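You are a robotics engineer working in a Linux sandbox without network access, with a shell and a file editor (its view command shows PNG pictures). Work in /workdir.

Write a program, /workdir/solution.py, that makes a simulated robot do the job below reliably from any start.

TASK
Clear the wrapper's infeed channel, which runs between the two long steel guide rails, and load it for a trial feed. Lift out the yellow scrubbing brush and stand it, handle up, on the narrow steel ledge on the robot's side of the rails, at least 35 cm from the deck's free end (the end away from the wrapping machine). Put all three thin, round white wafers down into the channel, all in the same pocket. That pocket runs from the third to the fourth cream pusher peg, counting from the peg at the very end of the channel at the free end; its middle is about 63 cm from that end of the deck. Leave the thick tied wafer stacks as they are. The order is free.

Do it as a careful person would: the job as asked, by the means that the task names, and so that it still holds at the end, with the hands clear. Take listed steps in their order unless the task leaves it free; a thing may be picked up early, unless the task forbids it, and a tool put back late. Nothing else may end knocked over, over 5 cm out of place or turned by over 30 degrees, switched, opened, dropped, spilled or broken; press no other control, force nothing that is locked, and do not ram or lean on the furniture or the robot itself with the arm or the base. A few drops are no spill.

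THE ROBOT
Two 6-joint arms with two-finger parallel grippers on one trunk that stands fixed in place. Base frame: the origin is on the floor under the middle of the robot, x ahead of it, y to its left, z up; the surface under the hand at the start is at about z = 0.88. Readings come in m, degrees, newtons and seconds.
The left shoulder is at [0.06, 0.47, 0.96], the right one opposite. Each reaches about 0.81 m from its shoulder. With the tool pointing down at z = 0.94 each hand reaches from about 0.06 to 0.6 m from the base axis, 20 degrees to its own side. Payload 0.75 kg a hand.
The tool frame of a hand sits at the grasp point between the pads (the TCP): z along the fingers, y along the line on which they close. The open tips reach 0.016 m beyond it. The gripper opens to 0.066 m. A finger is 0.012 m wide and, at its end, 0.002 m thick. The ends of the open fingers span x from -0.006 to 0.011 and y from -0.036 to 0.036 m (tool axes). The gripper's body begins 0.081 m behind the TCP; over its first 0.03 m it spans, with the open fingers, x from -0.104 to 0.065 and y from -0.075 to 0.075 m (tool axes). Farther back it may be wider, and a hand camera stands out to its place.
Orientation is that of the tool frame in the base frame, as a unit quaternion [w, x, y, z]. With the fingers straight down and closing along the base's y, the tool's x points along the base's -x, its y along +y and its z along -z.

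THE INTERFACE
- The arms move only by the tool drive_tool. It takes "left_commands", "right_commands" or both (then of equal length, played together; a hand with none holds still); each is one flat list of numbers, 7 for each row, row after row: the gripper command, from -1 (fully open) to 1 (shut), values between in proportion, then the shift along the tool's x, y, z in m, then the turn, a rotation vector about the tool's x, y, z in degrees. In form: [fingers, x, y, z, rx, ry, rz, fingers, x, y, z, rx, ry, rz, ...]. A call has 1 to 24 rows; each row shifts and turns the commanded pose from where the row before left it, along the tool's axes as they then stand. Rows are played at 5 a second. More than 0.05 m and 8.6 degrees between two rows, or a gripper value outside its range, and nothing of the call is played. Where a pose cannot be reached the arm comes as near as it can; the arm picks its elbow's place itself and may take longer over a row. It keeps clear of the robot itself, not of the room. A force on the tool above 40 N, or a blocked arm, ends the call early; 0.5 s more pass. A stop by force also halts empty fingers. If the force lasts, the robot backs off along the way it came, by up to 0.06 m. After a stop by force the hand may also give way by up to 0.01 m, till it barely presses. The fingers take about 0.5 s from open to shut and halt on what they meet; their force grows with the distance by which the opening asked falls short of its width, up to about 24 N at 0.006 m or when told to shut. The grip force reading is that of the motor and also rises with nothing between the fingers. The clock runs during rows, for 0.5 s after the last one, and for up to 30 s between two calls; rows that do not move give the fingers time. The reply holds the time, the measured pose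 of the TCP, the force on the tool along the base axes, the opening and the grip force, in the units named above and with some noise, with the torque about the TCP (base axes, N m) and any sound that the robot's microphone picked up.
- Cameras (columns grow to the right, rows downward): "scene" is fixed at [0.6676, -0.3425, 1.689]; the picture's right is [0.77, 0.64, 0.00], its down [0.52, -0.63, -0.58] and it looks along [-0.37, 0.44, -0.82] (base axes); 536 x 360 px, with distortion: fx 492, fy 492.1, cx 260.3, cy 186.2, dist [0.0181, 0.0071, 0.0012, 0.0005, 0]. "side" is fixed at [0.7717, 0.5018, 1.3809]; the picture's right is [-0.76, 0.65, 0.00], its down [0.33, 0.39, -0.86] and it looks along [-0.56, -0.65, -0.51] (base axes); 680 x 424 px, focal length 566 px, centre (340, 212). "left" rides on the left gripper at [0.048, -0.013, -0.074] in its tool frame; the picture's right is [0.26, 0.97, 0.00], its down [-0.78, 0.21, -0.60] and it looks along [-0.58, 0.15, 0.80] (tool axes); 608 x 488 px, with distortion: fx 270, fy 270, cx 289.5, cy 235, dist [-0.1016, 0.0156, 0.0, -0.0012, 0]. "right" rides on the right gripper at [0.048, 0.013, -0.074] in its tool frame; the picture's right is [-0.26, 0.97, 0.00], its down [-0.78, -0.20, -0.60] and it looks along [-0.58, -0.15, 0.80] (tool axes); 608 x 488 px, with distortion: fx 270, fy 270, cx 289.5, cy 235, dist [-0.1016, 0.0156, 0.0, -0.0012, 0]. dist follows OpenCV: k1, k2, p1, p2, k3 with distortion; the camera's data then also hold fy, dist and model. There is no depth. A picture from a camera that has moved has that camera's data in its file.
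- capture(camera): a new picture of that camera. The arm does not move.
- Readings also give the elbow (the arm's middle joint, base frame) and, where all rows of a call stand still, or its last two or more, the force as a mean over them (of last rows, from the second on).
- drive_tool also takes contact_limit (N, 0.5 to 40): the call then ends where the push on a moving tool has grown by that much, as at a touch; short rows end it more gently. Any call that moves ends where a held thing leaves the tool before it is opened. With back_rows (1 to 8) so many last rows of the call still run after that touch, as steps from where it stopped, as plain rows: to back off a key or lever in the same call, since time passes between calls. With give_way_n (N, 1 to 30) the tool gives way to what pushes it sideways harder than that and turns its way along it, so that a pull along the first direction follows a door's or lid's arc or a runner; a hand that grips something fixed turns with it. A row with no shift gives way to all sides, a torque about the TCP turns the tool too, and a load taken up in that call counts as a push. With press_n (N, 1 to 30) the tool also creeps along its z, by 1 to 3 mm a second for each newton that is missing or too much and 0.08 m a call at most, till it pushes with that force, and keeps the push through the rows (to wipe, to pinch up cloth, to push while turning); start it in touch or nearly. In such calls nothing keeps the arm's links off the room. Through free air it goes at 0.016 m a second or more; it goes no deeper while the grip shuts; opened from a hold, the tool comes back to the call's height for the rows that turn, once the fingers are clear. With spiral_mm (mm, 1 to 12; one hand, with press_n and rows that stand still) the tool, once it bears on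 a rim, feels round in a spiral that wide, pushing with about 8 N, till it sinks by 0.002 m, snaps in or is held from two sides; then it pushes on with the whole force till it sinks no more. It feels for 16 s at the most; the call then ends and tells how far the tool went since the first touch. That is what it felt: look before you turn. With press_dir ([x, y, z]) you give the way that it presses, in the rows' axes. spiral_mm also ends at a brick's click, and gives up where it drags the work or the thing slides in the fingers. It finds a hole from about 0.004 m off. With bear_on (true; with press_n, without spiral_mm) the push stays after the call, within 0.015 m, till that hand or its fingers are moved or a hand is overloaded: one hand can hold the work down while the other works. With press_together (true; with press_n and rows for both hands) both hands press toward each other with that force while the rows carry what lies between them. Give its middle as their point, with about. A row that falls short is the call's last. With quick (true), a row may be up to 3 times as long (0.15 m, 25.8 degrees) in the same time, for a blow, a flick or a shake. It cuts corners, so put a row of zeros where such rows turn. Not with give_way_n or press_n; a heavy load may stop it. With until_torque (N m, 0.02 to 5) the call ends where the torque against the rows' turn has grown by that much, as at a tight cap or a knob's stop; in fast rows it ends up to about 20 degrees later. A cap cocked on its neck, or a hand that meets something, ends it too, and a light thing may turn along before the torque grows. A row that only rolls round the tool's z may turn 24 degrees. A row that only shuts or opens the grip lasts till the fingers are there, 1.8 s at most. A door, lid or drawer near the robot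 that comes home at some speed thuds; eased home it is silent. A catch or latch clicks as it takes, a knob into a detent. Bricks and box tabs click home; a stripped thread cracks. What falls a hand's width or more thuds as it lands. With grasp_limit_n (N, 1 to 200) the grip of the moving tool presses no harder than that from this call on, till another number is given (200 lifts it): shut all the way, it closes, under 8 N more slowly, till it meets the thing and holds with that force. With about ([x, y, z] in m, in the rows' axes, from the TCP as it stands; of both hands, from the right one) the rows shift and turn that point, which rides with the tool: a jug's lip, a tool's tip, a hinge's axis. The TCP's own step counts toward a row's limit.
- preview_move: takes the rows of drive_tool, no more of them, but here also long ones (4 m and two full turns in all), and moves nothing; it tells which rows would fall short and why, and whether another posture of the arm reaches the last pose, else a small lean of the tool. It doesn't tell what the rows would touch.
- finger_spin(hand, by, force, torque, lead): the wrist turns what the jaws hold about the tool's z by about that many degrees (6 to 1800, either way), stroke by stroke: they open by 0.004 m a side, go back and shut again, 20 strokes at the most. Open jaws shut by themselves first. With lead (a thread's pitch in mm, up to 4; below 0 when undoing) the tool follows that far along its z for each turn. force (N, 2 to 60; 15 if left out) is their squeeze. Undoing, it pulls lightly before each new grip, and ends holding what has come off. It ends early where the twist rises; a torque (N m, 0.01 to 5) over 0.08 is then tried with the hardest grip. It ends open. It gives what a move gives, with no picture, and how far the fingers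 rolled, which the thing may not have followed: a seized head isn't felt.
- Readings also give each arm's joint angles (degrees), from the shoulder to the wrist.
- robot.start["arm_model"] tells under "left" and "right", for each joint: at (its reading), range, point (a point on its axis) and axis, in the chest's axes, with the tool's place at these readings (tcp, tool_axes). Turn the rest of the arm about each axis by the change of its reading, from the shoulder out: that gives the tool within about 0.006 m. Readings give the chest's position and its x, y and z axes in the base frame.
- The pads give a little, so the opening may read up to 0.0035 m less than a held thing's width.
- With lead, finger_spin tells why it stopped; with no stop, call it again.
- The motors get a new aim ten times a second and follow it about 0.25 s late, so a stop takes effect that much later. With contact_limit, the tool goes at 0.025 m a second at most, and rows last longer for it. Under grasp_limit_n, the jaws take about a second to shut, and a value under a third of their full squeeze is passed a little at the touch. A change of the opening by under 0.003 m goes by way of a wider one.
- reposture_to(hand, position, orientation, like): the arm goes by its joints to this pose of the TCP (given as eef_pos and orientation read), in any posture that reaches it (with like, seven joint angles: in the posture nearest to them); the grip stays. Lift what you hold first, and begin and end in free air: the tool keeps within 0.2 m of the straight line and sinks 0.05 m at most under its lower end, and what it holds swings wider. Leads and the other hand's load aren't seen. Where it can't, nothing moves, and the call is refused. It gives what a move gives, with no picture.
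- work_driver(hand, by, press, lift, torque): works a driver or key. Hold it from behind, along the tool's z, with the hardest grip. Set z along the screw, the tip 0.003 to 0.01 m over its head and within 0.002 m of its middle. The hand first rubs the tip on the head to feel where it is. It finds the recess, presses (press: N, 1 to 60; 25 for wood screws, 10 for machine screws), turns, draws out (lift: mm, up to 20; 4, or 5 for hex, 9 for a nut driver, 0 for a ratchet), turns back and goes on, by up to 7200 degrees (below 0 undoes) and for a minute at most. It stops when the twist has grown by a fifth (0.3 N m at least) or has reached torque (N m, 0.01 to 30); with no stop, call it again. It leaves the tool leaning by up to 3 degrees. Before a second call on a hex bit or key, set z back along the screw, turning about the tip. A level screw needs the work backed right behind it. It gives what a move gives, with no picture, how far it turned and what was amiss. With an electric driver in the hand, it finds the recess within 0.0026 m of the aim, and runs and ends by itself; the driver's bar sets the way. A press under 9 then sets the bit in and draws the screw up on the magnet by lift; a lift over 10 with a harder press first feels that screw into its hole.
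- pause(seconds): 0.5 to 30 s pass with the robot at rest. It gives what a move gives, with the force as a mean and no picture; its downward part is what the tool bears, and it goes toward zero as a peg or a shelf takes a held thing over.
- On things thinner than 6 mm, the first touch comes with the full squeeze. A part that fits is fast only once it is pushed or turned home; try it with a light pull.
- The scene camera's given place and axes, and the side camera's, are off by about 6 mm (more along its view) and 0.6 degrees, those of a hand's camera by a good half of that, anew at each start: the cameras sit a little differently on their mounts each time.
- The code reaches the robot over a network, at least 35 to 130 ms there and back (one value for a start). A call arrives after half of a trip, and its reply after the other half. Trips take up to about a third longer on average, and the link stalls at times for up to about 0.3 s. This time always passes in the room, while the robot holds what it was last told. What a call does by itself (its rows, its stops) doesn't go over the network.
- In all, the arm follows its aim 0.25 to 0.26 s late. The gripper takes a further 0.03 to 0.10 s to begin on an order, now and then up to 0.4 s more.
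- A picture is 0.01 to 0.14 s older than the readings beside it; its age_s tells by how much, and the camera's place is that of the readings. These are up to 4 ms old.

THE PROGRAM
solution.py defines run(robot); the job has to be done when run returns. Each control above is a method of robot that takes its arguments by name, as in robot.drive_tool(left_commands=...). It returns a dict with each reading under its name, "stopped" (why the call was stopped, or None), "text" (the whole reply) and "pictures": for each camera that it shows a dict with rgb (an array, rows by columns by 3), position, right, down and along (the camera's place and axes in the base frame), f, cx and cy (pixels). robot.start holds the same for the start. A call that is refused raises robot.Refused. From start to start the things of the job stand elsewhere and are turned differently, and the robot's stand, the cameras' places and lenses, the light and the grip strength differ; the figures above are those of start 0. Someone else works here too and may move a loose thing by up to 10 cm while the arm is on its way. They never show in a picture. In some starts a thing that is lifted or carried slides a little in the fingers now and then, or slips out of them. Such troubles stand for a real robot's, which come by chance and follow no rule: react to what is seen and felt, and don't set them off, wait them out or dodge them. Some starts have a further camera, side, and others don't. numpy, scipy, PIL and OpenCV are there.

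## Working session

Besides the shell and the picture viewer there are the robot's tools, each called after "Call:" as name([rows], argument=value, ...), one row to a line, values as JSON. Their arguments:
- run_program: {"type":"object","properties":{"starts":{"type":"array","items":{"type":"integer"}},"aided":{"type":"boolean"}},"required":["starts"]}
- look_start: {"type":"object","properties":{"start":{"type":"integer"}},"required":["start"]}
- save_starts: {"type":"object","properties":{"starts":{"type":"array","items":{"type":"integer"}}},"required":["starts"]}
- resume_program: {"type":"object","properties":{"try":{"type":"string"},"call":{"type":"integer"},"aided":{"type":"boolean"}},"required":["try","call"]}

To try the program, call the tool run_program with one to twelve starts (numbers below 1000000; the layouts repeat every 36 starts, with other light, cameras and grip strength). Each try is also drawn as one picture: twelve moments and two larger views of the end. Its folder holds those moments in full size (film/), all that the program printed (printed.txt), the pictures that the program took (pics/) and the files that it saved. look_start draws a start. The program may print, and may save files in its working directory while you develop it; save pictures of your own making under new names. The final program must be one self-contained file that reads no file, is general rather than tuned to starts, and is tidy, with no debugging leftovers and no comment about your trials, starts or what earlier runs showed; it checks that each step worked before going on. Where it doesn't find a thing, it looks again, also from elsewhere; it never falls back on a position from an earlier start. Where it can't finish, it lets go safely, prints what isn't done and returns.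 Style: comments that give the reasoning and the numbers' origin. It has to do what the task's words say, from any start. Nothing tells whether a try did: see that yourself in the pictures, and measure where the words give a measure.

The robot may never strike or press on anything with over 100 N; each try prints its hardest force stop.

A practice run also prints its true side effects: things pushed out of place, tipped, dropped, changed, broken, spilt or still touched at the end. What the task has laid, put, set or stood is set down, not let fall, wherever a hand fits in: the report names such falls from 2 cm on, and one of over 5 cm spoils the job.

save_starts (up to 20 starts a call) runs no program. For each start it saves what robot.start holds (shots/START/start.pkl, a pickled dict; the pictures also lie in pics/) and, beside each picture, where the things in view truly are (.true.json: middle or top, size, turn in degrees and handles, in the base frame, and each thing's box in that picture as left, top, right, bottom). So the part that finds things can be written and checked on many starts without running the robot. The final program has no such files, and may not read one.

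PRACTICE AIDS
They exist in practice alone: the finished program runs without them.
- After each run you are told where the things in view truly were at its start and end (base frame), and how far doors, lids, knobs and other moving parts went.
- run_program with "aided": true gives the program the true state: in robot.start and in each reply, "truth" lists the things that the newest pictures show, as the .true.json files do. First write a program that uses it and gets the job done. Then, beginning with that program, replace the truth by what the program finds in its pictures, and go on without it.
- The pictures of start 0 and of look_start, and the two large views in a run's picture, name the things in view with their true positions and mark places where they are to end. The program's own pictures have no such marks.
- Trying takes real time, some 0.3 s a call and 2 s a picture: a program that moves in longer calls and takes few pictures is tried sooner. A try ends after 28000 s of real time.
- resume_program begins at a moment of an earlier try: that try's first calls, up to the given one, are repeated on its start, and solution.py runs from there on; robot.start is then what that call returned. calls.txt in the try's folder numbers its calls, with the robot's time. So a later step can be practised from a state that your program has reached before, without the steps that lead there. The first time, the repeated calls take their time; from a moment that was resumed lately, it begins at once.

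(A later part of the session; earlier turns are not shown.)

```bash
cd /workdir && cat src/p3.py src/p4.py
```

```text
# --------------------------------------------------------------------------
# Pictures
# --------------------------------------------------------------------------

# Where the left hand's own fingers stand in its picture, open and shut, in
# pixels; the right hand's picture is the mirror image.
OPEN_FINGERS = [[(0, 168), (212, 140), (222, 175), (100, 450), (60, 488), (0, 488)],
                [(360, 200), (385, 185), (530, 285), (608, 290), (608, 488), (395, 488)]]
SHUT_FINGERS = [[(295, 170), (385, 232), (500, 238), (550, 288), (608, 400), (608, 488), (0, 488),
                 (0, 420), (55, 355), (70, 268), (122, 203), (235, 205)]]
# Outline of an open finger's end as its camera sees it, in tool axes.
FINGER_OUTLINE = np.array([[0.0126, 0.0475, -0.0076], [0.009, 0.033, 0.0164],
                           [-0.0012, 0.0329, 0.0164], [-0.0158, 0.0369, -0.0246]])
# The middle of the part of the picture that the fingers leave free, in tool axes (left hand).
FREE_AXIS = np.array([-0.2, 0.06, 0.98])


def picture_axes(picture):
    return np.column_stack([picture["right"], picture["down"], picture["along"]])


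def sample(image, uv):
    """Values of a one-channel image at pixels uv; NaN outside it."""
    return map_coordinates(image, [uv[..., 1], uv[..., 0]], order=1, cval=np.nan)


class View:
    """One picture. That of a hand camera takes its pose from the arm's latest calibration."""

    def __init__(self, picture, arm=None):
        self.arm = arm
        rgb = np.asarray(picture["rgb"], np.uint8)
        self.K = np.array([[picture["f"], 0, picture["cx"]],
                           [0, picture.get("fy", picture["f"]), picture["cy"]], [0, 0, 1]], float)
        self.dist = np.asarray(picture.get("dist", np.zeros(5)), float)
        self.eye, self.axes = np.asarray(picture["position"], float), picture_axes(picture)
        self.rgb = rgb
        hidden = np.zeros(rgb.shape[:2], np.uint8)
        if arm is not None:
            R = self.axes @ arm.eye_axes.T
            self.q = inverse(arm.side, self.eye - R @ arm.eye, R)
            for outline in OPEN_FINGERS if arm.width > OPENING / 2 else SHUT_FINGERS:
                cv2.fillPoly(hidden, [np.array(outline, np.int32)], 1)
            if arm.side < 0:
                hidden = hidden[:, np.clip(579 - np.arange(hidden.shape[1]), 0, None)]
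            # A mount that is some millimetres off moves the fingers by this many pixels.
            hidden = cv2.dilate(np.ascontiguousarray(hidden), np.ones((29, 29), np.uint8))
            self.refresh()
        # The weakest colour channel tells white from both steel and yellow. Cameras differ
        # in brightness, so it is scaled to the brightest that this camera has shown.
        white = rgb.min(axis=2)
        level = max(np.percentile(white, 99.7), 50.0)
        if arm is not None:
            level = arm.white_level = max(level, 0.9 * arm.white_level)
        self.white = np.where(hidden, np.nan, white / level).astype(np.float32)
        # Yellow has red and green alike and little blue: +1 on the brush, -1 off it. The
        # brush's dimmer mirror images in the rails come out near 0.
        red, green, blue = np.moveaxis(rgb / level, 2, 0)
        yellow = np.clip((green - blue - np.maximum(red - 1.35 * green, 0) - 0.2) / 0.08, -1, 1)
        yellow[red < 0.9 * green] = -1
        # What is nearly black may be a finger in front of it, and so says nothing.
        self.yellow = np.where(rgb.max(axis=2) < 0.3 * level, 0, yellow).astype(np.float32)

    def yellow_rays(self):
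        """Directions (camera's axes) and yellowness of every third pixel of every third row."""
        rows, columns = np.nonzero(self.yellow[::3, ::3])
        xy = cv2.undistortPoints(3.0 * np.column_stack([columns, rows])[:, None], self.K, self.dist)[:, 0]
        rays = at_height(xy, 1.0).astype(np.float32)
        return rays / np.linalg.norm(rays, axis=1, keepdims=True), self.yellow[3 * rows, 3 * columns]

    def refresh(self):
        self.eye, self.axes = camera_pose(self.arm, self.q, self.arm.cal)

    def pixels(self, directions):
        """Pixels of directions in the camera's axes; far outside for those beside or behind it."""
        depth = np.maximum(directions[..., 2], 1e-6)
        x, y = directions[..., 0] / depth, directions[..., 1] / depth
        k1, k2, p1, p2, k3 = self.dist
        r2 = np.minimum(x * x + y * y, 4.0)
        radial = 1 + r2 * (k1 + r2 * (k2 + r2 * k3))
        u = x * radial + 2 * p1 * x * y + p2 * (r2 + 2 * x * x)
        v = y * radial + 2 * p2 * x * y + p1 * (r2 + 2 * y * y)
        uv = np.stack([u, v], -1) * np.diag(self.K)[:2] + self.K[:2, 2]
        return np.where(r2[..., None] < 4.0, uv, -10.0)

    def directions(self, points):
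        return (points - self.eye) @ self.axes

    def look_up(self, image, points):
        """Values of one of this view's images at points of the room; NaN where not in view."""
        return sample(image, self.pixels(self.directions(points)))

    def on_plane(self, directions, z):
        """Where directions in the camera's axes meet the level plane at height z."""
        rays = directions @ self.axes.T
        return self.eye + rays * ((z - self.eye[2]) / rays[..., 2])[..., None]

    def steepness(self, points):
        """Sine of the angle at which the camera looks down on the points."""
        d = self.eye - points
        return d[..., 2] / np.linalg.norm(d, axis=-1)


def camera_pose(arm, q, cal):
    p, R = arm.pose(q, cal)
    return p + R @ (arm.eye + cal[CAM_SHIFT]), R @ arm.eye_axes @ matrix(cal[CAM_TURN])


def grid(x_range, y_range, step, z):
    x, y = np.meshgrid(np.arange(*x_range, step), np.arange(*y_range, step), indexing="ij")
    return np.stack([x, y, np.full(x.shape, z)], -1)


def viewpoints(arm, target, distance, tilts):
    """Arm postures that show the target past the fingers: (joints, camera's place, tool axes)."""
    free = frame(FREE_AXIS * [1, arm.side, 1], [0, 1.0, 0])
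    for tilt, heading, roll in itertools.product(tilts, range(0, 360, 30), range(0, 360, 30)):
        sight = aim(heading, 90 - tilt)
        R = frame(sight, aim(roll, 0)) @ free.T
        eye = target - sight * distance
        q = arm.solve(eye - R @ arm.eye, R)
        if q is not None and abs(q[3]) < 110 and q[4] > 30:
            yield q, eye, R


def fit_mount(view):
    """Shift of a hand camera on its mount, from where its open fingers show in the picture."""
    arm = view.arm
    points, along = [], []
    for mirror in ([1, 1, 1], [1, -1, 1]):
        for a, b, count in zip(FINGER_OUTLINE, FINGER_OUTLINE[1:], (8, 3, 10)):
            for t in np.linspace(0.15, 0.85, count):
                points.append((a + (b - a) * t) * mirror)
                along.append((b - a) * mirror * mirror[1])
    points = np.array(points)

    def shown(p):
        return view.pixels((p - arm.eye) @ arm.eye_axes)

    tangent = shown(points + 0.01 * np.array(along)) - shown(points)
    outward = tangent[:, ::-1] * [-1, 1] / np.linalg.norm(tangent, axis=1, keepdims=True)
    # The fingers are nearly black, so their edge is best seen in the log of the brightness.
    image = cv2.GaussianBlur(np.log(view.rgb.max(axis=2) + 10.0), (0, 0), 0.8)
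    shifts = np.array(list(itertools.product(np.arange(-0.012, 0.0121, 0.001), repeat=3)))
    uv = shown(points - shifts[:, None])
    contrast = sample(image, uv + 2.5 * outward) - sample(image, uv - 2.5 * outward)
    shift = shifts[np.nan_to_num(np.clip(contrast, -0.3, 0.6)).mean(axis=1).argmax()]
    reach = np.arange(-4, 4.1, 0.5)
    for _ in range(2):
        uv = shown(points - shift)
        profile = sample(image, uv[:, None] + outward[:, None] * reach[:, None])
        rise = np.nan_to_num(profile[:, 2:] - profile[:, :-2])
        edge, sharp = uv + outward * reach[1:-1][rise.argmax(axis=1), None], rise.max(axis=1) > 0.15
        shift = least_squares(
            lambda t: np.r_[((shown(points - t) - edge) * outward).sum(axis=1) * sharp, t / 0.003],
            shift, loss="soft_l1", x_scale=1e-3).x
    return shift


# --------------------------------------------------------------------------
# Finding wafers and lines
# --------------------------------------------------------------------------

RIM = DECK + 0.003      # height of a lying wafer's outline as seen from above
WHITE = 0.72            # a wafer is at least this bright, on the scale of View.white


def fit_disc(view, centre, z, share):
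    """Centre of the wafer near centre, from its outline; None if none shows there.

    Lamps mirrored in the steel are as white as a wafer, but their edge is soft
    and not round, so a sharp round rim is asked for over this share of the way round.
    """
    spokes = ring(48)
    radii = np.arange(0.022, 0.0521, 0.0005)
    spot = at_height(centre, z)
    pixel = np.linalg.norm(view.eye - spot) / view.K[0, 0]
    for _ in range(2):
        profile = view.look_up(view.white, at_height(centre + spokes[:, None] * radii[:, None], z))
        # How much darker it gets within about two pixels, along each spoke.
        sigma = max(0.7 * pixel, 0.0006) / 0.0005
        drop = np.nan_to_num(-gaussian_filter1d(profile, sigma, axis=1, order=1) * sigma * 2.5)
        drop[~(np.roll(profile, int(2.5 * sigma), axis=1) > WHITE)] = 0
        sharp = drop.max(axis=1) > 0.06
        if sharp.mean() < share:
            return None
        rim = (centre + spokes * radii[drop.argmax(axis=1), None])[sharp]
        fit = least_squares(lambda c: (np.linalg.norm(rim - c[:2], axis=1) - c[2]) * 1000,
                            np.r_[centre, WAFER_R], loss="cauchy", x_scale=1e-3)
        centre, radius = fit.x[:2], fit.x[2]
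    on_rim = np.sum(np.abs(fit.fun) < 1.2 + 500 * pixel) / len(spokes)
    face = view.look_up(view.white, at_height(centre + np.vstack([ring(16) * r for r in (0.01, 0.02, 0.028)]), z))
    face = face[np.isfinite(face)]
    # Tied stacks are white too, but striped, so the face has to be even.
    if on_rim < share or abs(radius - WAFER_R) > 0.0045 or np.mean(face > WHITE) < 0.9:
        return None
    return centre


def find_discs(view, x_range, z=RIM, share=0.55):
    """Centres of all wafers that lie flat with their outline at height z, within x_range."""
    step = 0.002
    pad = 22                # cells round the centres' range, for the rims
    points = grid(x_range + np.array([-pad, pad]) * step, view.eye[1] + np.array([-0.54, 0.54]), step, z)
    plane = view.look_up(view.white, points)
    plane[view.steepness(points) < 0.5] = np.nan
    points = points[pad:-pad, pad:-pad]
    rows, columns = points.shape[:2]
    score = np.zeros((rows, columns), np.float32)
    for spoke in ring(20):
        # Bright just inside a wafer's rim and darker just outside it.
        inner, outer = (plane[i:i + rows, j:j + columns]
                        for i, j in np.round(pad + np.outer([0.031, 0.043], spoke) / step).astype(int))
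        score += np.nan_to_num(np.clip((inner - outer) / 0.1, -1, 1)) * (inner > WHITE) / 20
    score = cv2.GaussianBlur(score, (0, 0), 1.5)
    centres = []
    while score.max() > share - 0.15:
        peak = points[np.unravel_index(score.argmax(), score.shape)][:2]
        score[np.linalg.norm(points[..., :2] - peak, axis=-1) < 0.04] = 0
        centre = fit_disc(view, peak, z, share)
        if centre is not None and all(np.linalg.norm(centre - other) > 0.02 for other in centres):
            centres.append(centre)
    return centres


def rises(view, xs, ys):
    """How sharply the deck plane gets brighter toward +x: a row over xs for each stretch about ys.

    The deck's edge and the rail's foot both show as such a rise: from the floor to
    the steel, and from the dark mirror image of the rail to the rail itself.
    """
    x, y, dy = np.meshgrid(xs, ys, np.linspace(-0.015, 0.015, 13), indexing="ij")
    points = np.stack([x, y + dy, np.full(x.shape, DECK)], -1)
    profile = np.log(view.look_up(view.white, points).mean(axis=2).T + 0.1)
    middle = points[len(xs) // 2, :, 6]
    profile[view.steepness(middle) < 0.55] = np.nan
    pixel = np.median(np.linalg.norm(middle - view.eye, axis=1)) / view.K[0, 0]
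    sigma = max(0.6 * pixel, 0.0005) / (xs[1] - xs[0])
    return np.nan_to_num(gaussian_filter1d(profile, sigma, axis=1, order=1) * sigma * 2.5)


def shows_line(view, cx, X):
    """From the robot's side the deck's front hides its edge; from beyond, the rail hides its foot."""
    return view.eye[0] > cx + EDGE - 0.03 if X == EDGE else view.eye[0] < cx + RAIL_FOOT - 0.03


def find_line(view, cx, X, gate, ys=None):
    """Points on the line at X, one for each stretch of it that shows within gate of its expected place."""
    ys = view.eye[1] + np.arange(-0.3, 0.31, 0.04) if ys is None else np.asarray(ys)
    xs = cx + X + np.arange(-gate - 0.005, gate + 0.005, 0.00025)
    rise = rises(view, xs, ys)
    best = rise.argmax(axis=1)
    good = (rise.max(axis=1) > 0.1) & (np.abs(xs[best] - cx - X) < gate) & shows_line(view, cx, X)
    return at_height(np.column_stack([xs[best], ys])[good], DECK)


def find_centre_line(views, rough):
    """cx, as the place where most stretches show both lines at their known distance."""
    step = 0.001
    xs = rough + np.arange(-0.40, 0.0, step)
    candidates = rough + np.arange(-0.1, 0.1, step)
    score = np.zeros(len(candidates))
    for view in views:
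        rise = rises(view, xs, view.eye[1] + np.arange(-0.3, 0.31, 0.04))
        votes = maximum_filter1d(np.clip(rise, 0, 0.25), 7, axis=1).sum(axis=0)
        for X in (EDGE, RAIL_FOOT):
            score += np.interp(candidates + X, xs, votes)
    return candidates[gaussian_filter1d(score, 2).argmax()]


def find_pocket(views, cx):
    """y of the pocket's middle, and whether both the pegs and the deck's free end bear it out.

    The pegs give the place to within whole pitches; the free end gives the count.
    """
    ys = np.arange(-1.15, 0.9, 0.001)
    pegs, ends, lines = np.zeros(len(ys)), np.zeros(len(ys)), []
    for view in views:
        # A peg's top is a bright spot on the centre line, darker 9 mm to either side.
        x, y = np.meshgrid(cx + np.linspace(-0.002, 0.002, 5), ys, indexing="ij")
        points = np.stack([x, y, np.full(x.shape, RAIL_TOP - 0.007)], -1)
        line = gaussian_filter1d(view.look_up(view.white, points).mean(axis=0), 1.5)
        spot = np.nan_to_num(line - np.maximum(np.roll(line, 9), np.roll(line, -9)))
        pegs += np.clip(spot / 0.2, 0, 1) * (view.steepness(points[0]) > 0.55)
        # The free end is a straight step from the floor up to brighter steel, across the ledge.
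        x, y = np.meshgrid(cx + np.linspace(-0.26, -0.16, 15), ys, indexing="ij")
        points = np.stack([x, y, np.full(x.shape, DECK)], -1)
        strip = np.log(view.look_up(view.white, points) + 0.1)
        step = np.nan_to_num(np.roll(strip, -4, axis=1) - np.roll(strip, 4, axis=1))
        ends += np.clip(np.median(step, axis=0) / 0.12, 0, 1) * (view.steepness(points[7]) > 0.55)
        lines += [p[1] for X in (EDGE, RAIL_FOOT) for p in find_line(view, cx, X, 0.003)]
    pegs, ends = (gaussian_filter1d(maximum_filter1d(np.minimum(votes, 2), 7), 2) for votes in (pegs, ends))
    candidates = np.arange(-0.45, 0.5, 0.001)
    comb = sum(np.interp(candidates + Y, ys, pegs) for Y in PEGS)
    end = np.interp(candidates + FREE_END, ys, ends)
    # Mirror images make steps too, but the deck's long lines run on past those.
    beyond = np.searchsorted(np.sort(lines), candidates + FREE_END - 0.03)
    best = np.argmax(comb + 2 * end - 0.3 * beyond)
    return candidates[best], comb[best] > 1.5 and end[best] > 0.5


# --------------------------------------------------------------------------
# Finding the brush
# --------------------------------------------------------------------------

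# The brush's yellow parts: x runs toward its pointed end, z up from the bristle tips.
# The back is a plate (half its width along x), the handle a tube about this line.
BRUSH_OUTLINE = np.array([(-0.081, 0.0175), (-0.073, 0.0235), (0.04, 0.031), (0.063, 0.022), (0.081, 0.003)])
BRUSH_TUBE = subdivide([[-0.062, 0, 0.045], [-0.062, 0, 0.065], [-0.054, 0, BRUSH_HANDLE],
                        [0.034, 0, BRUSH_HANDLE], [0.045, 0, 0.065], [0.045, 0, 0.045]], 0.007)
# For clearances it is two boxes: the body, which is bristles and back, and the handle's arch.
BRUSH_BOXES = np.array([[[-0.082, -0.03, 0.0], [0.082, 0.03, 0.038]],
                        [[-0.075, -0.012, 0.038], [0.058, 0.012, BRUSH_TOP]]])
BRUSH_PARTS = [box_skin(low, high, 0.024) for low, high in BRUSH_BOXES]
BRUSH_SKIN = np.vstack(BRUSH_PARTS)


def brush_overlap(view, p, R):
    """Yellow pixels less other pixels within the brush's outline, were it at this pose; and their count."""
    rays, values = view.yellow_rays
    eye, to_brush = (view.eye - p) @ R, (view.axes.T @ R).astype(np.float32)

    def meets(rays, centres, radius):
        d = np.atleast_2d(centres) - eye
        return (rays @ (to_brush @ d.T).astype(np.float32)
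                > np.sqrt(np.maximum((d * d).sum(axis=1) - radius ** 2, 0))).any(axis=1)

    near = meets(rays, UP * BRUSH_MIDDLE, 0.085) | (np.linalg.norm(eye) < 0.15)
    rays, values = rays[near], values[near]
    inside = meets(rays, BRUSH_TUBE, 0.012)
    rays = rays @ to_brush
    for z in (0.031, 0.036):
        reach = (z - eye[2]) / np.where(rays[:, 2], rays[:, 2], 1e-9)
        x, y = (eye[:2] + rays[:, :2] * reach[:, None]).T
        inside |= (reach > 0) & (np.abs(y) < np.interp(x, *BRUSH_OUTLINE.T, left=0, right=0))
    return 9 * float(values[inside].sum()), 9 * int(inside.sum())


def yellow_patch(view):
    """Points, at the brush's height, of the largest yellow patch about the machine."""
    step = 0.004
    points = grid((0.15, 0.95), (-0.9, 0.9), step, DECK + BRUSH_MIDDLE + 0.008)
    mask = (view.look_up(view.yellow, points) > 0.3) & (view.steepness(points) > 0.35)
    mask = cv2.morphologyEx(mask.astype(np.uint8), cv2.MORPH_CLOSE, np.ones((3, 3), np.uint8))
    count, labels, stats, _ = cv2.connectedComponentsWithStats(mask)
    # The brush covers about 0.01 square metres; allow for a part hidden and for a slanted view.
    sizes = [area if 0.003 < area * step ** 2 < 0.04 else 0 for area in stats[1:, cv2.CC_STAT_AREA]]
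    return points[labels == 1 + np.argmax(sizes)] if count > 1 and max(sizes) else None


def climb(score, x, steps, halvings=3):
    """Pattern search for the highest score."""
    best, steps = score(x), np.array(steps, float)
    for _ in range(halvings + 1):
        better = True
        while better:
            better = False
            for move in np.vstack([np.diag(steps), -np.diag(steps)]):
                if move.any() and (value := score(x + move)) > best:
                    x, best, better = x + move, value, True
        steps /= 2
    return x, best


def brush_pose(x):
    """Pose from (x, y, z of its middle, heading, roll about its length, pitch)."""
    R = turn(2, x[3]) @ turn(1, x[5]) @ turn(0, x[4])
    return x[:3] - R[:, 2] * BRUSH_MIDDLE, R


def fit_brush(views):
    """Pose of the brush that best explains the yellow in views from several sides, and how well (0 to 1)."""
    seen = [(view, patch) for view in views if (patch := yellow_patch(view)) is not None]
    if len(seen) < 2:
        return None, 0.0
    patch = max((patch for _, patch in seen), key=len)
    length = np.linalg.svd(patch - patch.mean(axis=0), full_matrices=False)[2][0]
    heading = np.degrees(np.arctan2(length[1], length[0]))
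    # The search starts where the lines of sight to the patches come closest.
    rays = [unit(patch.mean(axis=0) - view.eye) for view, patch in seen]
    aside = [np.eye(3) - np.outer(ray, ray) for ray in rays]
    middle = np.linalg.lstsq(sum(aside), sum(M @ view.eye for M, (view, _) in zip(aside, seen)), rcond=None)[0]

    def score(x):
        return sum(brush_overlap(view, *brush_pose(x))[0] for view in views)

    def best(height, rolls, steps):
        return max((climb(score, np.r_[middle[:2], height, heading + flip, roll, 0], steps)
                    for flip in (0, 180) for roll in rolls), key=lambda fit: fit[1])

    standing = best(DECK + BRUSH_MIDDLE, [0], [0.008, 0.008, 0, 8, 0, 0])
    fallen = best(middle[2] - 0.005, [0, 50, -50, 105, -105, 180], [0.008, 0.008, 0.008, 8, 16, 8])
    # Three more freedoms always fit a little better, so they have to fit clearly better.
    x, match = fallen if fallen[1] > 1.06 * standing[1] else standing
    pose = brush_pose(x)
    return pose, match / max(1, sum(brush_overlap(view, *pose)[1] for view in views))


def fit_held_brush(view, hold):
    """The brush's pose in the tool's axes, found afresh from hold, the one it had last.

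    Between the pads it can only slide, roll about its handle and swing about the closing line.
    """
    tool_p, tool_R = view.arm.pose(view.q)
    along = hold[1][:, 0]
    outward = unit(np.cross(along, [0, 1.0, 0]))

    def pose(x):
        R = turn(1, x[3]) @ hold[1] @ turn(0, x[2])
        return hold[0] + (hold[1] - R)[:, 2] * BRUSH_HANDLE + outward * x[0] + along * x[1], R

    def score(x):
        p, R = pose(x)
        match, _ = brush_overlap(view, tool_p + tool_R @ p, tool_R @ R)
        # Seen so close, a slide along the handle hardly shows; a pixel or two of width must pay for it.
        return match - 1e5 * abs(x[1])

    fits = [climb(score, np.array([0, 0, roll, 0.0]), [0.006, 0.008, 10, 6], 2) for roll in (0, -25, 25)]
    return pose(max(fits, key=lambda fit: fit[1])[0])
```

```bash
cd /workdir && cat src/p5.py src/p6.py
```

```text
# --------------------------------------------------------------------------
# Calibration
# --------------------------------------------------------------------------

def group(sightings, gate):
    """Sort sightings (view, direction) into wafers: lists of sightings that lie within gate."""
    groups, middles = [], []
    for view, direction in sorted(sightings, key=lambda s: (s[0].axes @ s[1])[2]):   # steepest first
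        spot = view.on_plane(direction, RIM)
        distances = [np.inf if any(v is view for v, _ in members) else np.linalg.norm(middle - spot)
                     for members, middle in zip(groups, middles)]
        if distances and min(distances) < gate:
            k = int(np.argmin(distances))
            groups[k].append((view, direction))
            middles[k] = middles[k] + (spot - middles[k]) / len(groups[k])
        else:
            groups.append([(view, direction)])
            middles.append(spot)
    return groups, middles


def adjust(arms, views, groups, marks, cx):
    """Fit both arms' calibrations, and cx, so that all the views agree.

    groups are the sightings of each wafer; marks are points (view, direction, X, z)
    on the machine's long lines. Returns cx and the typical miss that is left, in m.
    """
    groups = [members for members in groups if len(members) > 1]
    seen = [(v, d, RIM) for members in groups for v, d in members] + [(v, d, z) for v, d, _, z in marks]
    wafer = np.array([k for k, members in enumerate(groups) for _ in members], int)
    line_x = np.array([mark[2] for mark in marks])
    which = np.array([views.index(v) for v, _, _ in seen], int)
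    directions, heights = np.array([s[1] for s in seen]), np.array([s[2] for s in seen])
    spots = np.array([v.on_plane(d, z) for v, d, z in seen])
    # A quarter of a pixel, more where the view is slanted, and a little for the joints' play.
    noise = np.array([0.0003 + np.linalg.norm(v.eye - p) / v.K[0, 0] * 0.25 / v.steepness(p)
                      for (v, _, _), p in zip(seen, spots)])
    # Points along one line share much of their error, so each counts for less.
    noise[len(wafer):] *= 1.5
    joints = np.array([v.q for v in views])
    owned = [np.array([v.arm is arm for v in views]) for arm in arms]
    size = len(SPREAD)

    def misses(x):
        eyes, axes = np.zeros((len(views), 3)), np.zeros((len(views), 3, 3))
        for k, arm in enumerate(arms):
            cal = arm.cal_prior + x[k * size:(k + 1) * size] * SPREAD
            eyes[owned[k]], axes[owned[k]] = camera_pose(arm, joints[owned[k]], cal)
        rays = np.einsum("nij,nj->ni", axes[which], directions)
        p = eyes[which] + rays * ((heights - eyes[which, 2]) / rays[:, 2])[:, None]
        places = x[2 * size + 1:].reshape(-1, 2) / 1000
        return np.r_[(p[:len(wafer), :2] - places[wafer]).T.ravel(),
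                     p[len(wafer):, 0] - line_x - x[2 * size] / 1000]

    weights = 1 / np.r_[noise[:len(wafer)], noise]
    start = np.concatenate([(arm.cal - arm.cal_prior) / SPREAD for arm in arms] + [[cx * 1000]]
                           + [spots[:len(wafer)][wafer == k, :2].mean(axis=0) * 1000 for k in range(len(groups))])
    # The last term only keeps cx where it was as long as no line has been found.
    fit = least_squares(lambda x: np.r_[misses(x) * weights, x[:2 * size], (x[2 * size] - cx * 1000) / 100],
                        start, loss="soft_l1", max_nfev=25)
    for k, arm in enumerate(arms):
        arm.cal = arm.cal_prior + fit.x[k * size:(k + 1) * size] * SPREAD
    for view in views:
        view.refresh()
    return fit.x[2 * size] / 1000, float(np.median(np.abs(misses(fit.x))))


# --------------------------------------------------------------------------
# What is where
# --------------------------------------------------------------------------

# Calibration views, for the left arm (y is mirrored for the right): the point looked at
# (X, y), the distance, where the camera should be from that point, and the hand's roll.
# They vary height, slant and roll, since that is what tells the joints' offsets apart.
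SURVEY = [((-0.21, 0.42), 0.32, (-0.03, 0.00), 0),
          ((0.00, 0.25), 0.30, (-0.08, 0.03), 0),
          ((-0.21, 0.15), 0.31, (0.00, 0.02), 0),
          ((-0.21, -0.08), 0.32, (-0.04, 0.12), -20),
          ((-0.21, 0.00), 0.25, (0.03, 0.12), -90),
          ((-0.21, 0.05), 0.22, (-0.15, 0.00), -90),
          ((-0.20, 0.10), 0.25, (-0.10, -0.02), 180),
          ((-0.20, 0.05), 0.28, (0.05, 0.10), 160)]


class Watch:
    """Keeps track, with the cameras, of the machine, the wafers and the brush."""

    def __init__(self, robot):
        self.robot = robot
        self.left, self.right = self.arms = [Arm(robot, "left"), Arm(robot, "right")]
        self.active = None          # the arm that is away from its parking place
        self.cx = self.y0 = None
        self.wafers = []            # centres of the wafers that lie flat on the ledge or the near rail
        self.loaded = 0             # how many are in the pocket
        self.brush = None           # its pose, while it is not in a hand
        self.brush_measured = False     # whether that pose was seen, or is only supposed

    def boxes(self, brush=True):
        if self.y0 is None:
            return UNKNOWN_ROOM
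        boxes = machine_boxes(self.cx, self.y0)
        if brush and self.brush is not None:
            p, R = self.brush
            parts = [p + part @ R.T for part in BRUSH_PARTS]
            boxes = np.vstack([boxes, [[part.min(axis=0), part.max(axis=0)] for part in parts]])
        return boxes

    def surface(self, centre):
        """Height of what a wafer lies on, and x of that surface's edge on the robot's side."""
        if centre[0] - self.cx > RAIL_FOOT - 0.015:
            return RAIL_TOP, self.cx + RAIL_FOOT
        return DECK, self.cx + EDGE

    def on_wafer(self, centre, offsets=0.0):
        """A lying wafer's centre, or points offset from it, at the height of its outline."""
        return at_height(centre + offsets, self.surface(centre)[0] + RIM - DECK)

    def go(self, arm, q, grip=None):
        """Travel with one arm; the other is parked first, so the two never share the room."""
        if self.active is not arm:
            self.park()
        self.active = arm
        arm.travel(q, self.boxes(), grip)

    def park(self):
        if self.active is not None:
            self.active.travel(PARK, self.boxes(), grip=-1)
            self.active = None

    def snap(self, arm):
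        return View(self.robot.capture(camera=arm.name)["pictures"][arm.name], arm)

    def look(self, arm, target, distance=0.28, offset=(0.0, 0.0), roll=None, unlike=(), grip=-1):
        """A picture of the target, or None if this arm cannot show it.

        The camera stands as near to offset from above the target as the arm allows,
        and away from where the views in unlike were taken.
        """
        def cost(option):
            q, eye, R = option
            c = np.linalg.norm((eye - target)[:2] - offset) / 0.05 + np.abs(q - arm.q).max() / 60
            if roll is not None:
                c += np.linalg.norm(R[:, 1] - aim(90 + roll * arm.side, 0)) / 0.2
            return c + sum(max(0.0, 0.12 - np.linalg.norm(eye - view.eye)) / 0.015 for view in unlike)

        target, skin, boxes = np.asarray(target, float), hand_skin(OPENING), self.boxes()
        for q, _, _ in sorted(viewpoints(arm, target, distance, (6, 18, 30, 42)), key=cost):
            if arm.gap(q, skin, boxes) > 0.035:
                self.go(arm, q, grip)
                return self.snap(arm)
        return None

    def look_with_either(self, target, **how):
        """The same with the arm that is at work, or else the nearer one."""
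        nearer = self.arms if target[1] > 0 else self.arms[::-1]
        at_work = [self.active] if self.active and target[1] * self.active.side > -0.08 else []
        for arm in at_work + nearer:
            view = self.look(arm, target, **how)
            if view is not None:
                return view
        raise Setback("neither camera can be brought to see there")

    def survey(self):
        """Calibrate both arms, and find the machine, the pocket and the wafers."""
        for arm in self.arms:
            arm.travel(PARK, UNKNOWN_ROOM, grip=-1)
        self.active = None
        rough, views = self.rough_centre_line()
        for arm in self.arms:
            for (X, y), distance, (dx, dy), roll in SURVEY:
                views.append(self.look(arm, [rough + X, y * arm.side, DECK], distance, (dx, dy * arm.side), roll))
        views = [view for view in views if view is not None]
        for arm in self.arms:
            shifts = [fit_mount(view) for view in views if view.arm is arm]
            arm.cal_prior[CAM_SHIFT] = arm.cal[CAM_SHIFT] = np.median(shifts, axis=0)
        for view in views:
            view.refresh()
        # Wafers alone make the views agree well enough for the lines to be found.
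        for gate in (0.05, 0.02):
            self.calibrate(views, rough, gate, None)
        cx = self.calibrate(views, find_centre_line(views, rough), 0.01, 0.012)

        # The pocket is believed only once the supposed free end has been looked at squarely.
        y0, _ = find_pocket(views, cx)
        for attempt in range(5):
            view = self.look(self.right, [cx - 0.21, y0 + FREE_END, DECK], 0.3, (0.0, 0.06), 0,
                             unlike=views[len(views) - attempt:])
            views += [view] if view is not None else []
            cx = self.calibrate(views, cx, 0.006, 0.004)
            supposed, (y0, sure) = y0, find_pocket(views, cx)
            if sure and abs(y0 - supposed) < 0.05:
                break
            view = self.look(self.right, [cx, y0 + PEGS[1], RAIL_TOP], 0.25, unlike=views[-4:])
            views += [view] if view is not None else []
        else:
            raise Setback("the pegs and the deck's free end were not made out")
        self.cx, self.y0 = cx, y0
        for view in views:
            self.note_wafers(view)

    def rough_centre_line(self):
        """A first idea of cx from the brush, which lies in the channel; and the hand views it took."""
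        patch, views = yellow_patch(View(self.robot.capture(camera="scene")["pictures"]["scene"])), []
        # 0.55 m ahead is as far as a hand camera can be brought over the bench.
        for arm, y in ((self.left, 0.15), (self.right, -0.15), (self.right, -0.45), (self.left, 0.45)):
            if patch is None:
                views.append(self.look(arm, [0.55, y, DECK], 0.36, (-0.15, 0.0), 0))
                patch = yellow_patch(views[-1]) if views[-1] is not None else None
        if patch is None:
            raise Setback("the brush and its channel were not found")
        return float(np.median(patch[:, 0])), views

    def calibrate(self, views, cx, wafer_gate, line_gate):
        sightings = [(view, unit(view.directions(at_height(centre, RIM))))
                     for view in views for centre in find_discs(view, cx + np.array([-0.32, -0.08]))]
        marks = [(view, unit(view.directions(point)), X, DECK)
                 for view in views for X in (EDGE, RAIL_FOOT) if line_gate
                 for point in find_line(view, cx, X, line_gate)]
        groups, _ = group(sightings, wafer_gate)
        if not marks and all(len(members) < 2 for members in groups):
            return cx
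        cx, miss = adjust(self.arms, views, groups, marks, cx)
        if line_gate and (len(marks) < 30 or miss > 0.002):
            raise Setback("the pictures of the deck do not agree")
        return cx

    def note_wafers(self, view):
        """Bring the list of wafers up to date; returns those seen in this view."""
        seen = [centre for level, X in ((DECK, [EDGE - 0.005, RAIL_FOOT - 0.03]), (RAIL_TOP, [RAIL_FOOT, -WALL]))
                for centre in find_discs(view, self.cx + np.array(X), level + RIM - DECK)
                if FREE_END < centre[1] - self.y0 < 0.6 and self.surface(centre)[0] == level]
        kept = []
        for centre in self.wafers:
            # A wafer is struck off when it shows a little way off, or when its place is plainly bare.
            face = view.look_up(view.white, self.on_wafer(centre, ring(12) * 0.02))
            bare = np.mean(face < WHITE - 0.1) > 0.4 and view.steepness(self.on_wafer(centre)) > 0.6
            if not bare and all(np.linalg.norm(centre - other) > 0.05 for other in seen):
                kept.append(centre)
        self.wafers = kept + seen
        return seen

    def forget_wafer(self, near):
        self.wafers = [centre for centre in self.wafers if np.linalg.norm(centre - near) > 0.04]

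    def find_wafer(self, arm, near, view=None):
        """Where the wafer supposed to be near this point is now, and the view that shows it."""
        tried = []
        for _ in range(4):
            if view is None:
                view = self.look(arm, self.on_wafer(near), 0.2, unlike=tried, grip=arm.grip)
            if view is None:
                break
            seen = [centre for centre in self.note_wafers(view) if np.linalg.norm(centre - near) < 0.04]
            if seen:
                return seen[0], view
            if not any(np.linalg.norm(centre - near) < 0.04 for centre in self.wafers):
                break
            tried, view = tried + [view], None      # in a lamp's glare: look from elsewhere
        self.forget_wafer(near)
        raise Setback("a wafer is not where it was")

    def search_ledge(self, wanted, sides=3):
        """Look along the ledge and the near rail, each time from another side, till this many wafers are known."""
        for offset in ((0.0, 0.03), (-0.09, -0.08), (0.06, 0.1))[:sides]:
            for y in sorted((-0.55, -0.33, -0.11, 0.11, 0.33, 0.55), key=lambda y: abs(y + 0.01) + 0.5 * (y > 0)):
                if len(self.wafers) >= wanted:
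                    return
                if FREE_END < y - self.y0 < 0.6:
                    self.note_wafers(self.look_with_either([self.cx - 0.19, y, DECK], distance=0.3, offset=offset, roll=0))

    def find_in_pocket(self, count):
        """Centre of the uppermost of count wafers in the pocket, if it lies flat there; else None."""
        tried = []
        for _ in range(3):
            view = self.look_with_either([self.cx, self.y0, DECK], distance=0.24, unlike=tried)
            self.note_wafers(view)
            # Part of its rim is hidden by the near rail or lies against the wafers beneath.
            for centre in find_discs(view, self.cx + np.array([-0.008, 0.008]), RIM + WAFER_T * (count - 1), 0.4):
                if abs(centre[1] - self.y0) < PEG_PITCH / 2 - 0.03 and abs(centre[0] - self.cx) < 0.012:
                    return centre
            tried.append(view)
        return None

    def find_brush(self):
        """Make sure that the brush is where it was; else find it, and measure it from two sides."""
        places = [] if self.brush is None else [self.brush[0][:2]]
        places += [[self.cx + X, self.y0 + Y] for Y in (0.0, -0.25, 0.25, 0.45, -0.5) for X in (0.0, -0.19)]
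        for place in places:
            view = self.look_with_either(at_height(place, RAIL_TOP), distance=0.3, roll=0)
            if self.brush_measured:
                match, count = brush_overlap(view, *self.brush)
                if count > 2000 and match > 0.75 * count:
                    return
            self.brush_measured = False
            patch = yellow_patch(view)
            if patch is None:
                continue
            views = []
            for _ in range(3):
                views.append(self.look_with_either(patch.mean(axis=0), distance=0.26, unlike=views))
                pose, quality = fit_brush(views)
                if quality > 0.7 and pose[1][2, 2] == 1:        # standing; any other pose takes a third view
                    break
            if quality > 0.6:
                self.brush, self.brush_measured = pose, True
                return
        raise Setback("the brush was not found")
```

```bash
cd /workdir && cat src/p7.py src/p9.py
```

```text
# --------------------------------------------------------------------------
# The brush
# --------------------------------------------------------------------------

BRUSH_MIN_Y = FREE_END + 0.35 + 0.082       # from here on all of it is over 35 cm from the free end
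BRUSH_ROOM = 0.082 + WAFER_R + 0.035        # from its middle to that of a wafer well past its end
BRUSH_CLEAR = 0.028     # over the rail or the deck: the arm may sag, and the handle slide, by 10 mm each
RAIL_GAP = 0.026        # the brush is stood this far from the rail
OUTER_LANE = -0.25      # a wafer here rests well on the deck and passes the standing brush

HANDLE_WIDTH, BODY_WIDTH = 0.022, 0.038     # between the pads: across the handle; from bristle tips to back

# A way to hold the brush: the tool's pose, the brush's pose in the tool's axes (hold), the width between
# the pads and the opening beforehand. Costs are in units of one wafer that has to be slid aside.
Grip = collections.namedtuple("Grip", "cost tool hold width opening")


def grip_for(width):
    return 1 - 2 * width / OPENING


def clear_path(arm, poses, skin, boxes, margin):
    """Joint path through the poses if all are within reach, with some to spare, and clear by margin."""
    path = arm.solve_all(poses)
    if (path is not None and all(Q_LOW[2] + 4 < q[2] < Q_HIGH[2] - 3 and q[4] > 22 for q in path)
            and all(arm.gap(q, skin, boxes) >= margin for q in path)):
        return path
    return None


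def tool_for(pose, hold):
    """The tool's pose when the brush, held so, has this pose."""
    R = pose[1] @ hold[1].T
    return pose[0] - R @ hold[0], R


def brush_for(tool, hold):
    return tool[0] + tool[1] @ hold[0], tool[1] @ hold[1]


def release_width(grip):
    """A finger that lies under the bristles has only 4 mm to open into."""
    return 0.048 if grip.width == HANDLE_WIDTH else BODY_WIDTH + 0.008


def backed_off(p, R, distance=0.045):
    return p - R[:, 2] * distance, R


def resting(x, y, z, R):
    """Pose of the brush with its middle over (x, y) and its lowest point at z."""
    return at_height([x, y] - R[:2, 2] * BRUSH_MIDDLE, z - (BRUSH_SKIN @ R[2]).min()), R


class BrushWork(Watch):
    """Lifts the brush, also from where it may have fallen, and stands it on the ledge."""

    def brush_stands(self):
        """Whether it is seen to stand lengthwise on the ledge, far enough from the free end."""
        if not self.brush_measured:
            return False
        p, R = self.brush
        return (R[2, 2] > 0.98 and abs(R[1, 0]) > 0.9 and abs(p[2] - DECK) < 0.01
                and (p + BRUSH_SKIN @ R.T)[:, 1].min() > self.y0 + FREE_END + 0.352
                and EDGE + 0.075 < p[0] - self.cx < RAIL_FOOT - 0.03)

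    def in_brush_way(self, y):
        """The wafers on the ledge that lie level with the brush's place at y."""
        return [w for w in self.wafers if abs(w[1] - y) < BRUSH_ROOM - 0.015 and self.surface(w)[0] == DECK]

    def brush_spots(self):
        """Places along the ledge with their costs; the best are free, and away from the pocket and the loading."""
        def cost(y):
            busy = np.clip(y, min(self.y0, 0) - 0.03, max(self.y0, 0) + 0.03)
            behind = sum((w[1] - y) * (y - busy) > 0 for w in self.wafers)
            return (len(self.in_brush_way(y)) + 0.3 * behind
                    + 80 * max(0.0, 0.25 - abs(y - busy)) ** 2 + abs(y - self.y0))
        return {y: cost(y) for y in self.y0 + np.arange(BRUSH_MIN_Y + 0.025, 0.46, 0.02)}

    def make_room(self, wafer, y):
        """Slide a wafer past the end of the brush's place at y, or at least out beside it."""
        outer = self.cx + OUTER_LANE
        toward = np.sign(self.y0 / 2 - y)
        past = [(x, y + toward * (BRUSH_ROOM + more)) for more in (0, 0.04) for x in (outer, wafer[0])]
        return (self.slide_to(wafer, past) or wafer[0] < outer + 0.007
                or self.slide_to(wafer, [(outer, wafer[1] + dy) for dy in (0, 0.04, -0.04, 0.09, -0.09)]))

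    def brush_grips(self):
        """All grips that leave the open hand clear of the brush and the machine.

        The handle is taken as deep between the pads as may be, so that it stays there if it slides.
        A brush that lies on its side has its handle on the deck, and is taken by its upper edge instead.
        """
        p, R = self.brush
        along, boxes = R[:, 0], self.boxes(brush=False)
        across = unit(np.cross(along, UP))
        down = np.cross(along, across)
        edge = R[:, 1] * np.copysign(1, R[2, 1])

        def clear(tcp, tool, opening, margin):
            hand, body = (tcp + skin @ tool.T for skin in (hand_skin(opening), BODY))
            return (box_gap((hand - p) @ R, BRUSH_BOXES[:1]) > 0.002 and box_gap(hand, boxes) > margin
                    and box_gap((body - p) @ R, BRUSH_BOXES[1:]) > 0.003)

        for lean, flip in itertools.product((0, 15, -15, 30, -30, 42, -42, 52, -52), (1, -1)):
            ahead = along * np.tan(np.radians(lean))
            for slant in (0, 12, -12, 18, -18, 24, -24, 34, -34):
                z = unit(ahead + across * np.tan(np.radians(slant)) + down)
                tool = frame(z, flip * np.cross(z, along))
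                # 13 mm are left free on each side of the handle; only 7 where it leans on a rail.
                for (opening, margin), depth in itertools.product(((0.048, 0.006), (0.036, 0.002)),
                                                                  np.arange(0.016, -0.011, -0.004)):
                    tcp = p + R[:, 2] * BRUSH_HANDLE + z * depth
                    if clear(tcp, tool, opening, margin):
                        # What counts is how far it may slide before it is out. Between slanted
                        # jaws it also rolls as it slides; and the camera sees more from the high side.
                        spare = (depth + TIP) * np.cos(np.radians(lean))
                        cost = (150 * (0.078 - spare - opening) + abs(lean) / 100 + abs(slant) / 20 - tool[2, 0] / 4)
                        yield Grip(cost, (tcp, tool), ((p - tcp) @ tool, tool.T @ R), HANDLE_WIDTH, opening)
                        break
            # The closing jaws turn the brush square to themselves, so they may start a little askew.
            for askew in (0, 15, -15) if edge[2] > 0.5 else ():
                square, offset = frame(ahead - edge, flip * R[:, 2]), R[:, 2] * BODY_WIDTH / 2 + edge * 0.018
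                tcp, tool = p + offset, matrix(along * askew) @ square
                if clear(tcp, tool, 0.058, 0.006):
                    yield Grip(1.5 + abs(lean) / 50 + abs(askew) / 15, (tcp, tool),
                               (-offset @ square, square.T @ R), BODY_WIDTH, 0.058)

    def brush_stances(self, grip):
        """Ways to set the brush down: (cost, x, axes). The best is upright, lengthwise and near the rail."""
        R = grip.tool[1] @ grip.hold[1]
        # Held by the handle and pressed down at over 20 degrees, it would roll over. With a finger
        # under its bristles it cannot be set down flat, but from 24 degrees it rights itself.
        tilts = (0, 12, -12) if grip.width == HANDLE_WIDTH else (24, -24)
        stances = [((skew / 12) ** 2 + abs(tilt) / 5, turn(2, heading + skew) @ turn(0, tilt))
                   for heading, skew, tilt in itertools.product((90, -90), (0, 18, -18, 36, -36), tilts)]
        if grip.width == BODY_WIDTH:
            # It is righted most easily with its handle away from the robot, so it may be laid like that first.
            laid = [turn(2, swing) @ R for swing in range(-150, 181, 30)]
            stances += [(25 - 10 * stance[0, 2], stance) for stance in laid if stance[0, 2] > R[0, 2] + 0.5]
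        for (cost, stance), nearer in itertools.product(stances, (0, 0.045)):
            x = self.cx + RAIL_FOOT - RAIL_GAP - ((BRUSH_SKIN - UP * BRUSH_MIDDLE) @ stance[0]).max() - nearer
            if x > self.cx + EDGE + 0.055:
                yield cost + np.linalg.norm(rotvec(stance @ R.T)) / 45 + 60 * nearer, x, stance

    def plan_legs(self, arm, grip, x, y, stance):
        """Joint paths that take the brush up, across to the ledge, along it, and nearly down; or None."""
        boxes = self.boxes(brush=False)
        end = tool_for(resting(x, y, DECK, stance), grip.hold)
        if not clear_path(arm, [end, backed_off(*end)], hand_skin(release_width(grip)), boxes, 0.003):
            return None
        p, R = brush_for(grip.tool, grip.hold)
        middle, lowest = (p + R[:, 2] * BRUSH_MIDDLE)[:2], (p + BRUSH_SKIN @ R.T)[:, 2].min()
        swing = rotvec(stance @ R.T)
        scale = np.array([1, 1, 1.4, 0.003 * np.linalg.norm(swing) + 1e-6])    # 6 degrees count as 18 mm
        for floor, early in itertools.product((DECK, RAIL_TOP), (1, 0.5, 0)):
            # Each key is x and y of the brush's middle, its lowest z, and the share of its turn.
            keys = np.array([[*middle, lowest, 0], [*middle, max(lowest + 0.001, floor + BRUSH_CLEAR), 0],
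                             [x, middle[1], floor + BRUSH_CLEAR, early],
                             [x, y, DECK + BRUSH_CLEAR, 1], [x, y, DECK + 0.014, 1]])
            legs = [[resting(*key[:3], matrix(swing * key[3]) @ R) for key in subdivide(pair * scale, 0.018)[1:] / scale]
                    for pair in np.stack([keys[:-1], keys[1:]], 1)]
            tools = [tool_for(pose, grip.hold) for leg in legs for pose in leg]
            path = arm.solve_all([grip.tool] + tools) and clear_path(arm, tools, hand_skin(grip.width), boxes, 0.003)
            if path and all(box_gap(bp + BRUSH_SKIN @ bR.T, boxes) > 0.008 for leg in legs[1:] for bp, bR in leg):
                return np.split(np.array(path), np.cumsum([len(leg) for leg in legs[:-1]]))
        return None

    def brush_moves(self, grips, spots):
        """The feasible moves, cheapest first, with one of the grips (arm, Grip) to one of the spots."""
        options = [(grip.cost + cost + spots[y], arm, grip, x, y, stance)
                   for arm, grip in grips for cost, x, stance in self.brush_stances(grip) for y in spots]
        for _, arm, grip, x, y, stance in sorted(options, key=lambda option: option[0]):
            if y in spots and (legs := self.plan_legs(arm, grip, x, y, stance)):
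                yield arm, grip, y, legs

    def brush_approach(self, arm, grip):
        """Joints from which to look at the brush and come straight to this grip; or None."""
        p, R = grip.tool
        path = clear_path(arm, [(p - R[:, 2] * 0.06 + UP * 0.02, R), (p, R)],
                          hand_skin(grip.opening), self.boxes(brush=False), 0.002)
        return path and path[0]

    def choose_brush_move(self, spots):
        """The arm, the grip and the spot; wafers that are in the way there are slid aside."""
        grips = [(arm, grip) for grip in self.brush_grips() for arm in self.arms
                 if self.brush_approach(arm, grip) is not None]
        for arm, grip, y, _ in self.brush_moves(grips, spots):
            if all(self.make_room(wafer, y) for wafer in self.in_brush_way(y)):
                return arm, grip, y
            del spots[y]
        raise Setback("the brush is out of reach")

    def take_brush(self, arm, grip):
        self.go(arm, self.brush_approach(arm, grip), grip=-1)
        self.brush_measured = False
        for short, step in ((0.035, 0.015), (0.0, 0.008)):
            # It may have been moved meanwhile, so what shows of it from here has to be where it should.
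            match, count = brush_overlap(self.snap(arm), *self.brush)
            if match < 0.4 * count:
                raise Setback("the brush is not where it was")
            arm.line(backed_off(*grip.tool, short)[0], step=step, grip=grip_for(grip.opening))
            arm.settle(0.003)
        arm.set_grip(1, touching=True)
        if abs(arm.width - grip.width) > 0.007:
            raise Setback("the jaws did not close on the brush as meant")

    def watch_grip(self, arm, grip):
        """Look at the brush in hand; returns the grip, renewed if it has plainly shifted between the pads."""
        if arm.width < grip.width / 2:
            raise Setback("the brush slipped out")
        p, R = fit_held_brush(self.snap(arm), grip.hold)
        # The fit is good to about 3 mm and 5 degrees, which is up to 9 mm at the bristles.
        shift = np.linalg.norm(p - grip.hold[0] + BRUSH_SKIN @ (R - grip.hold[1]).T, axis=1).max()
        return grip._replace(tool=arm.pose(arm.target), hold=(p, R)) if shift > 0.012 else grip

    def carry_brush(self, spots):
        arm, grip, y = self.choose_brush_move(spots)
        self.take_brush(arm, grip)
        spots = {other: 10 * abs(other - y) for other in spots if other == y or not self.in_brush_way(other)}
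        planned, legs = None, []
        # Set down after it has rolled in the fingers, it would tip over. So it is looked at
        # after every leg; if it has shifted, the legs are planned anew and caught up with.
        for stage in range(7):
            if grip is not planned:
                move = next(self.brush_moves([(arm, grip)], spots), None)
                if move is None:
                    raise Setback("the brush cannot be carried on")
                planned, legs = grip, move[3]
                arm.load = grip.hold[0] + BRUSH_SKIN @ grip.hold[1].T
            if not legs:
                break
            due = len(legs) - max(0, 3 - stage)
            try:
                arm.follow(np.vstack(legs[:due]))
            finally:
                self.brush = brush_for(arm.pose(), grip.hold)
            legs, grip = legs[due:], self.watch_grip(arm, grip)
        arm.touch_down(0.024)
        arm.let_go(grip_for(release_width(grip)))
        # Straight back, or a finger would hook the handle.
        arm.line(backed_off(*arm.pose(arm.target))[0], step=0.008)
        arm.withdraw(self.boxes())
        self.find_brush()

    def move_brush(self):
        self.find_brush()
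        # One that had to be set down askew takes a second move.
        for _ in range(2):
            if not self.brush_stands():
                self.search_ledge(3 - self.loaded, sides=1)
                self.carry_brush(self.brush_spots())
        if not self.brush_stands():
            raise Setback("the brush does not stand on the ledge")


# --------------------------------------------------------------------------
# The job
# --------------------------------------------------------------------------

class Job(BrushWork, WaferWork):
    """The steps in their order. Each checks its own result and raises Setback if it is not as meant."""

    def recover(self):
        """Get the working hand up and free; what it still holds is first lowered till it is borne."""
        arm = self.active
        if arm is None:
            return
        if arm.load is not None and arm.width > 0.0012:
            boxes = self.boxes(brush=arm.width < 0.012)
            try:
                arm.lower(boxes)
            except Setback as setback:
                print("Setback:", setback)
        if arm.grip > 0 and arm.width > 0.0012:
            arm.let_go(grip_for(min(arm.width + 0.024, OPENING)))
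        elif arm.load is not None:
            arm.let_go(1)
        arm.withdraw(self.boxes())

    def attempt(self, step, tries):
        """Do a step, taking it up again after a setback; returns whether it went through."""
        for tried in range(tries + 1):
            try:
                if tried:
                    self.recover()
                if tried < tries:
                    step()
                    return True
            except Setback as setback:
                print("Setback:", setback)
        return False

    def pocket_is_clear(self):
        """Whether the brush is known to be out of the channel and off the rails."""
        return self.brush_measured and self.brush[0][0] - self.cx < RAIL_FOOT

    def review(self):
        """Look over the finished work: a wafer that still lies outside is not in the pocket."""
        self.search_ledge(1, sides=1)
        self.loaded = min(self.loaded, 3 - len(self.wafers))
        self.find_brush()

    def left_to_do(self):
        left = [] if self.brush_stands() else ["the brush does not stand on the ledge"]
        return left + ([] if self.loaded == 3 else [f"{3 - self.loaded} of the wafers are not in the pocket"])


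def run(robot):
    job = Job(robot)
    if job.attempt(job.survey, 3):
        for _ in range(3):
            if not job.brush_stands():
                job.attempt(job.move_brush, 4)
            for _ in range(6):
                if job.loaded == 3 or not job.pocket_is_clear() or not job.attempt(job.load_wafer, 4):
                    break
            if job.attempt(job.review, 2) and not job.left_to_do():
                break
    job.attempt(job.park, 3)
    left = job.left_to_do()
    print("Not done: " + "; ".join(left) + "." if left else "Done.")
```

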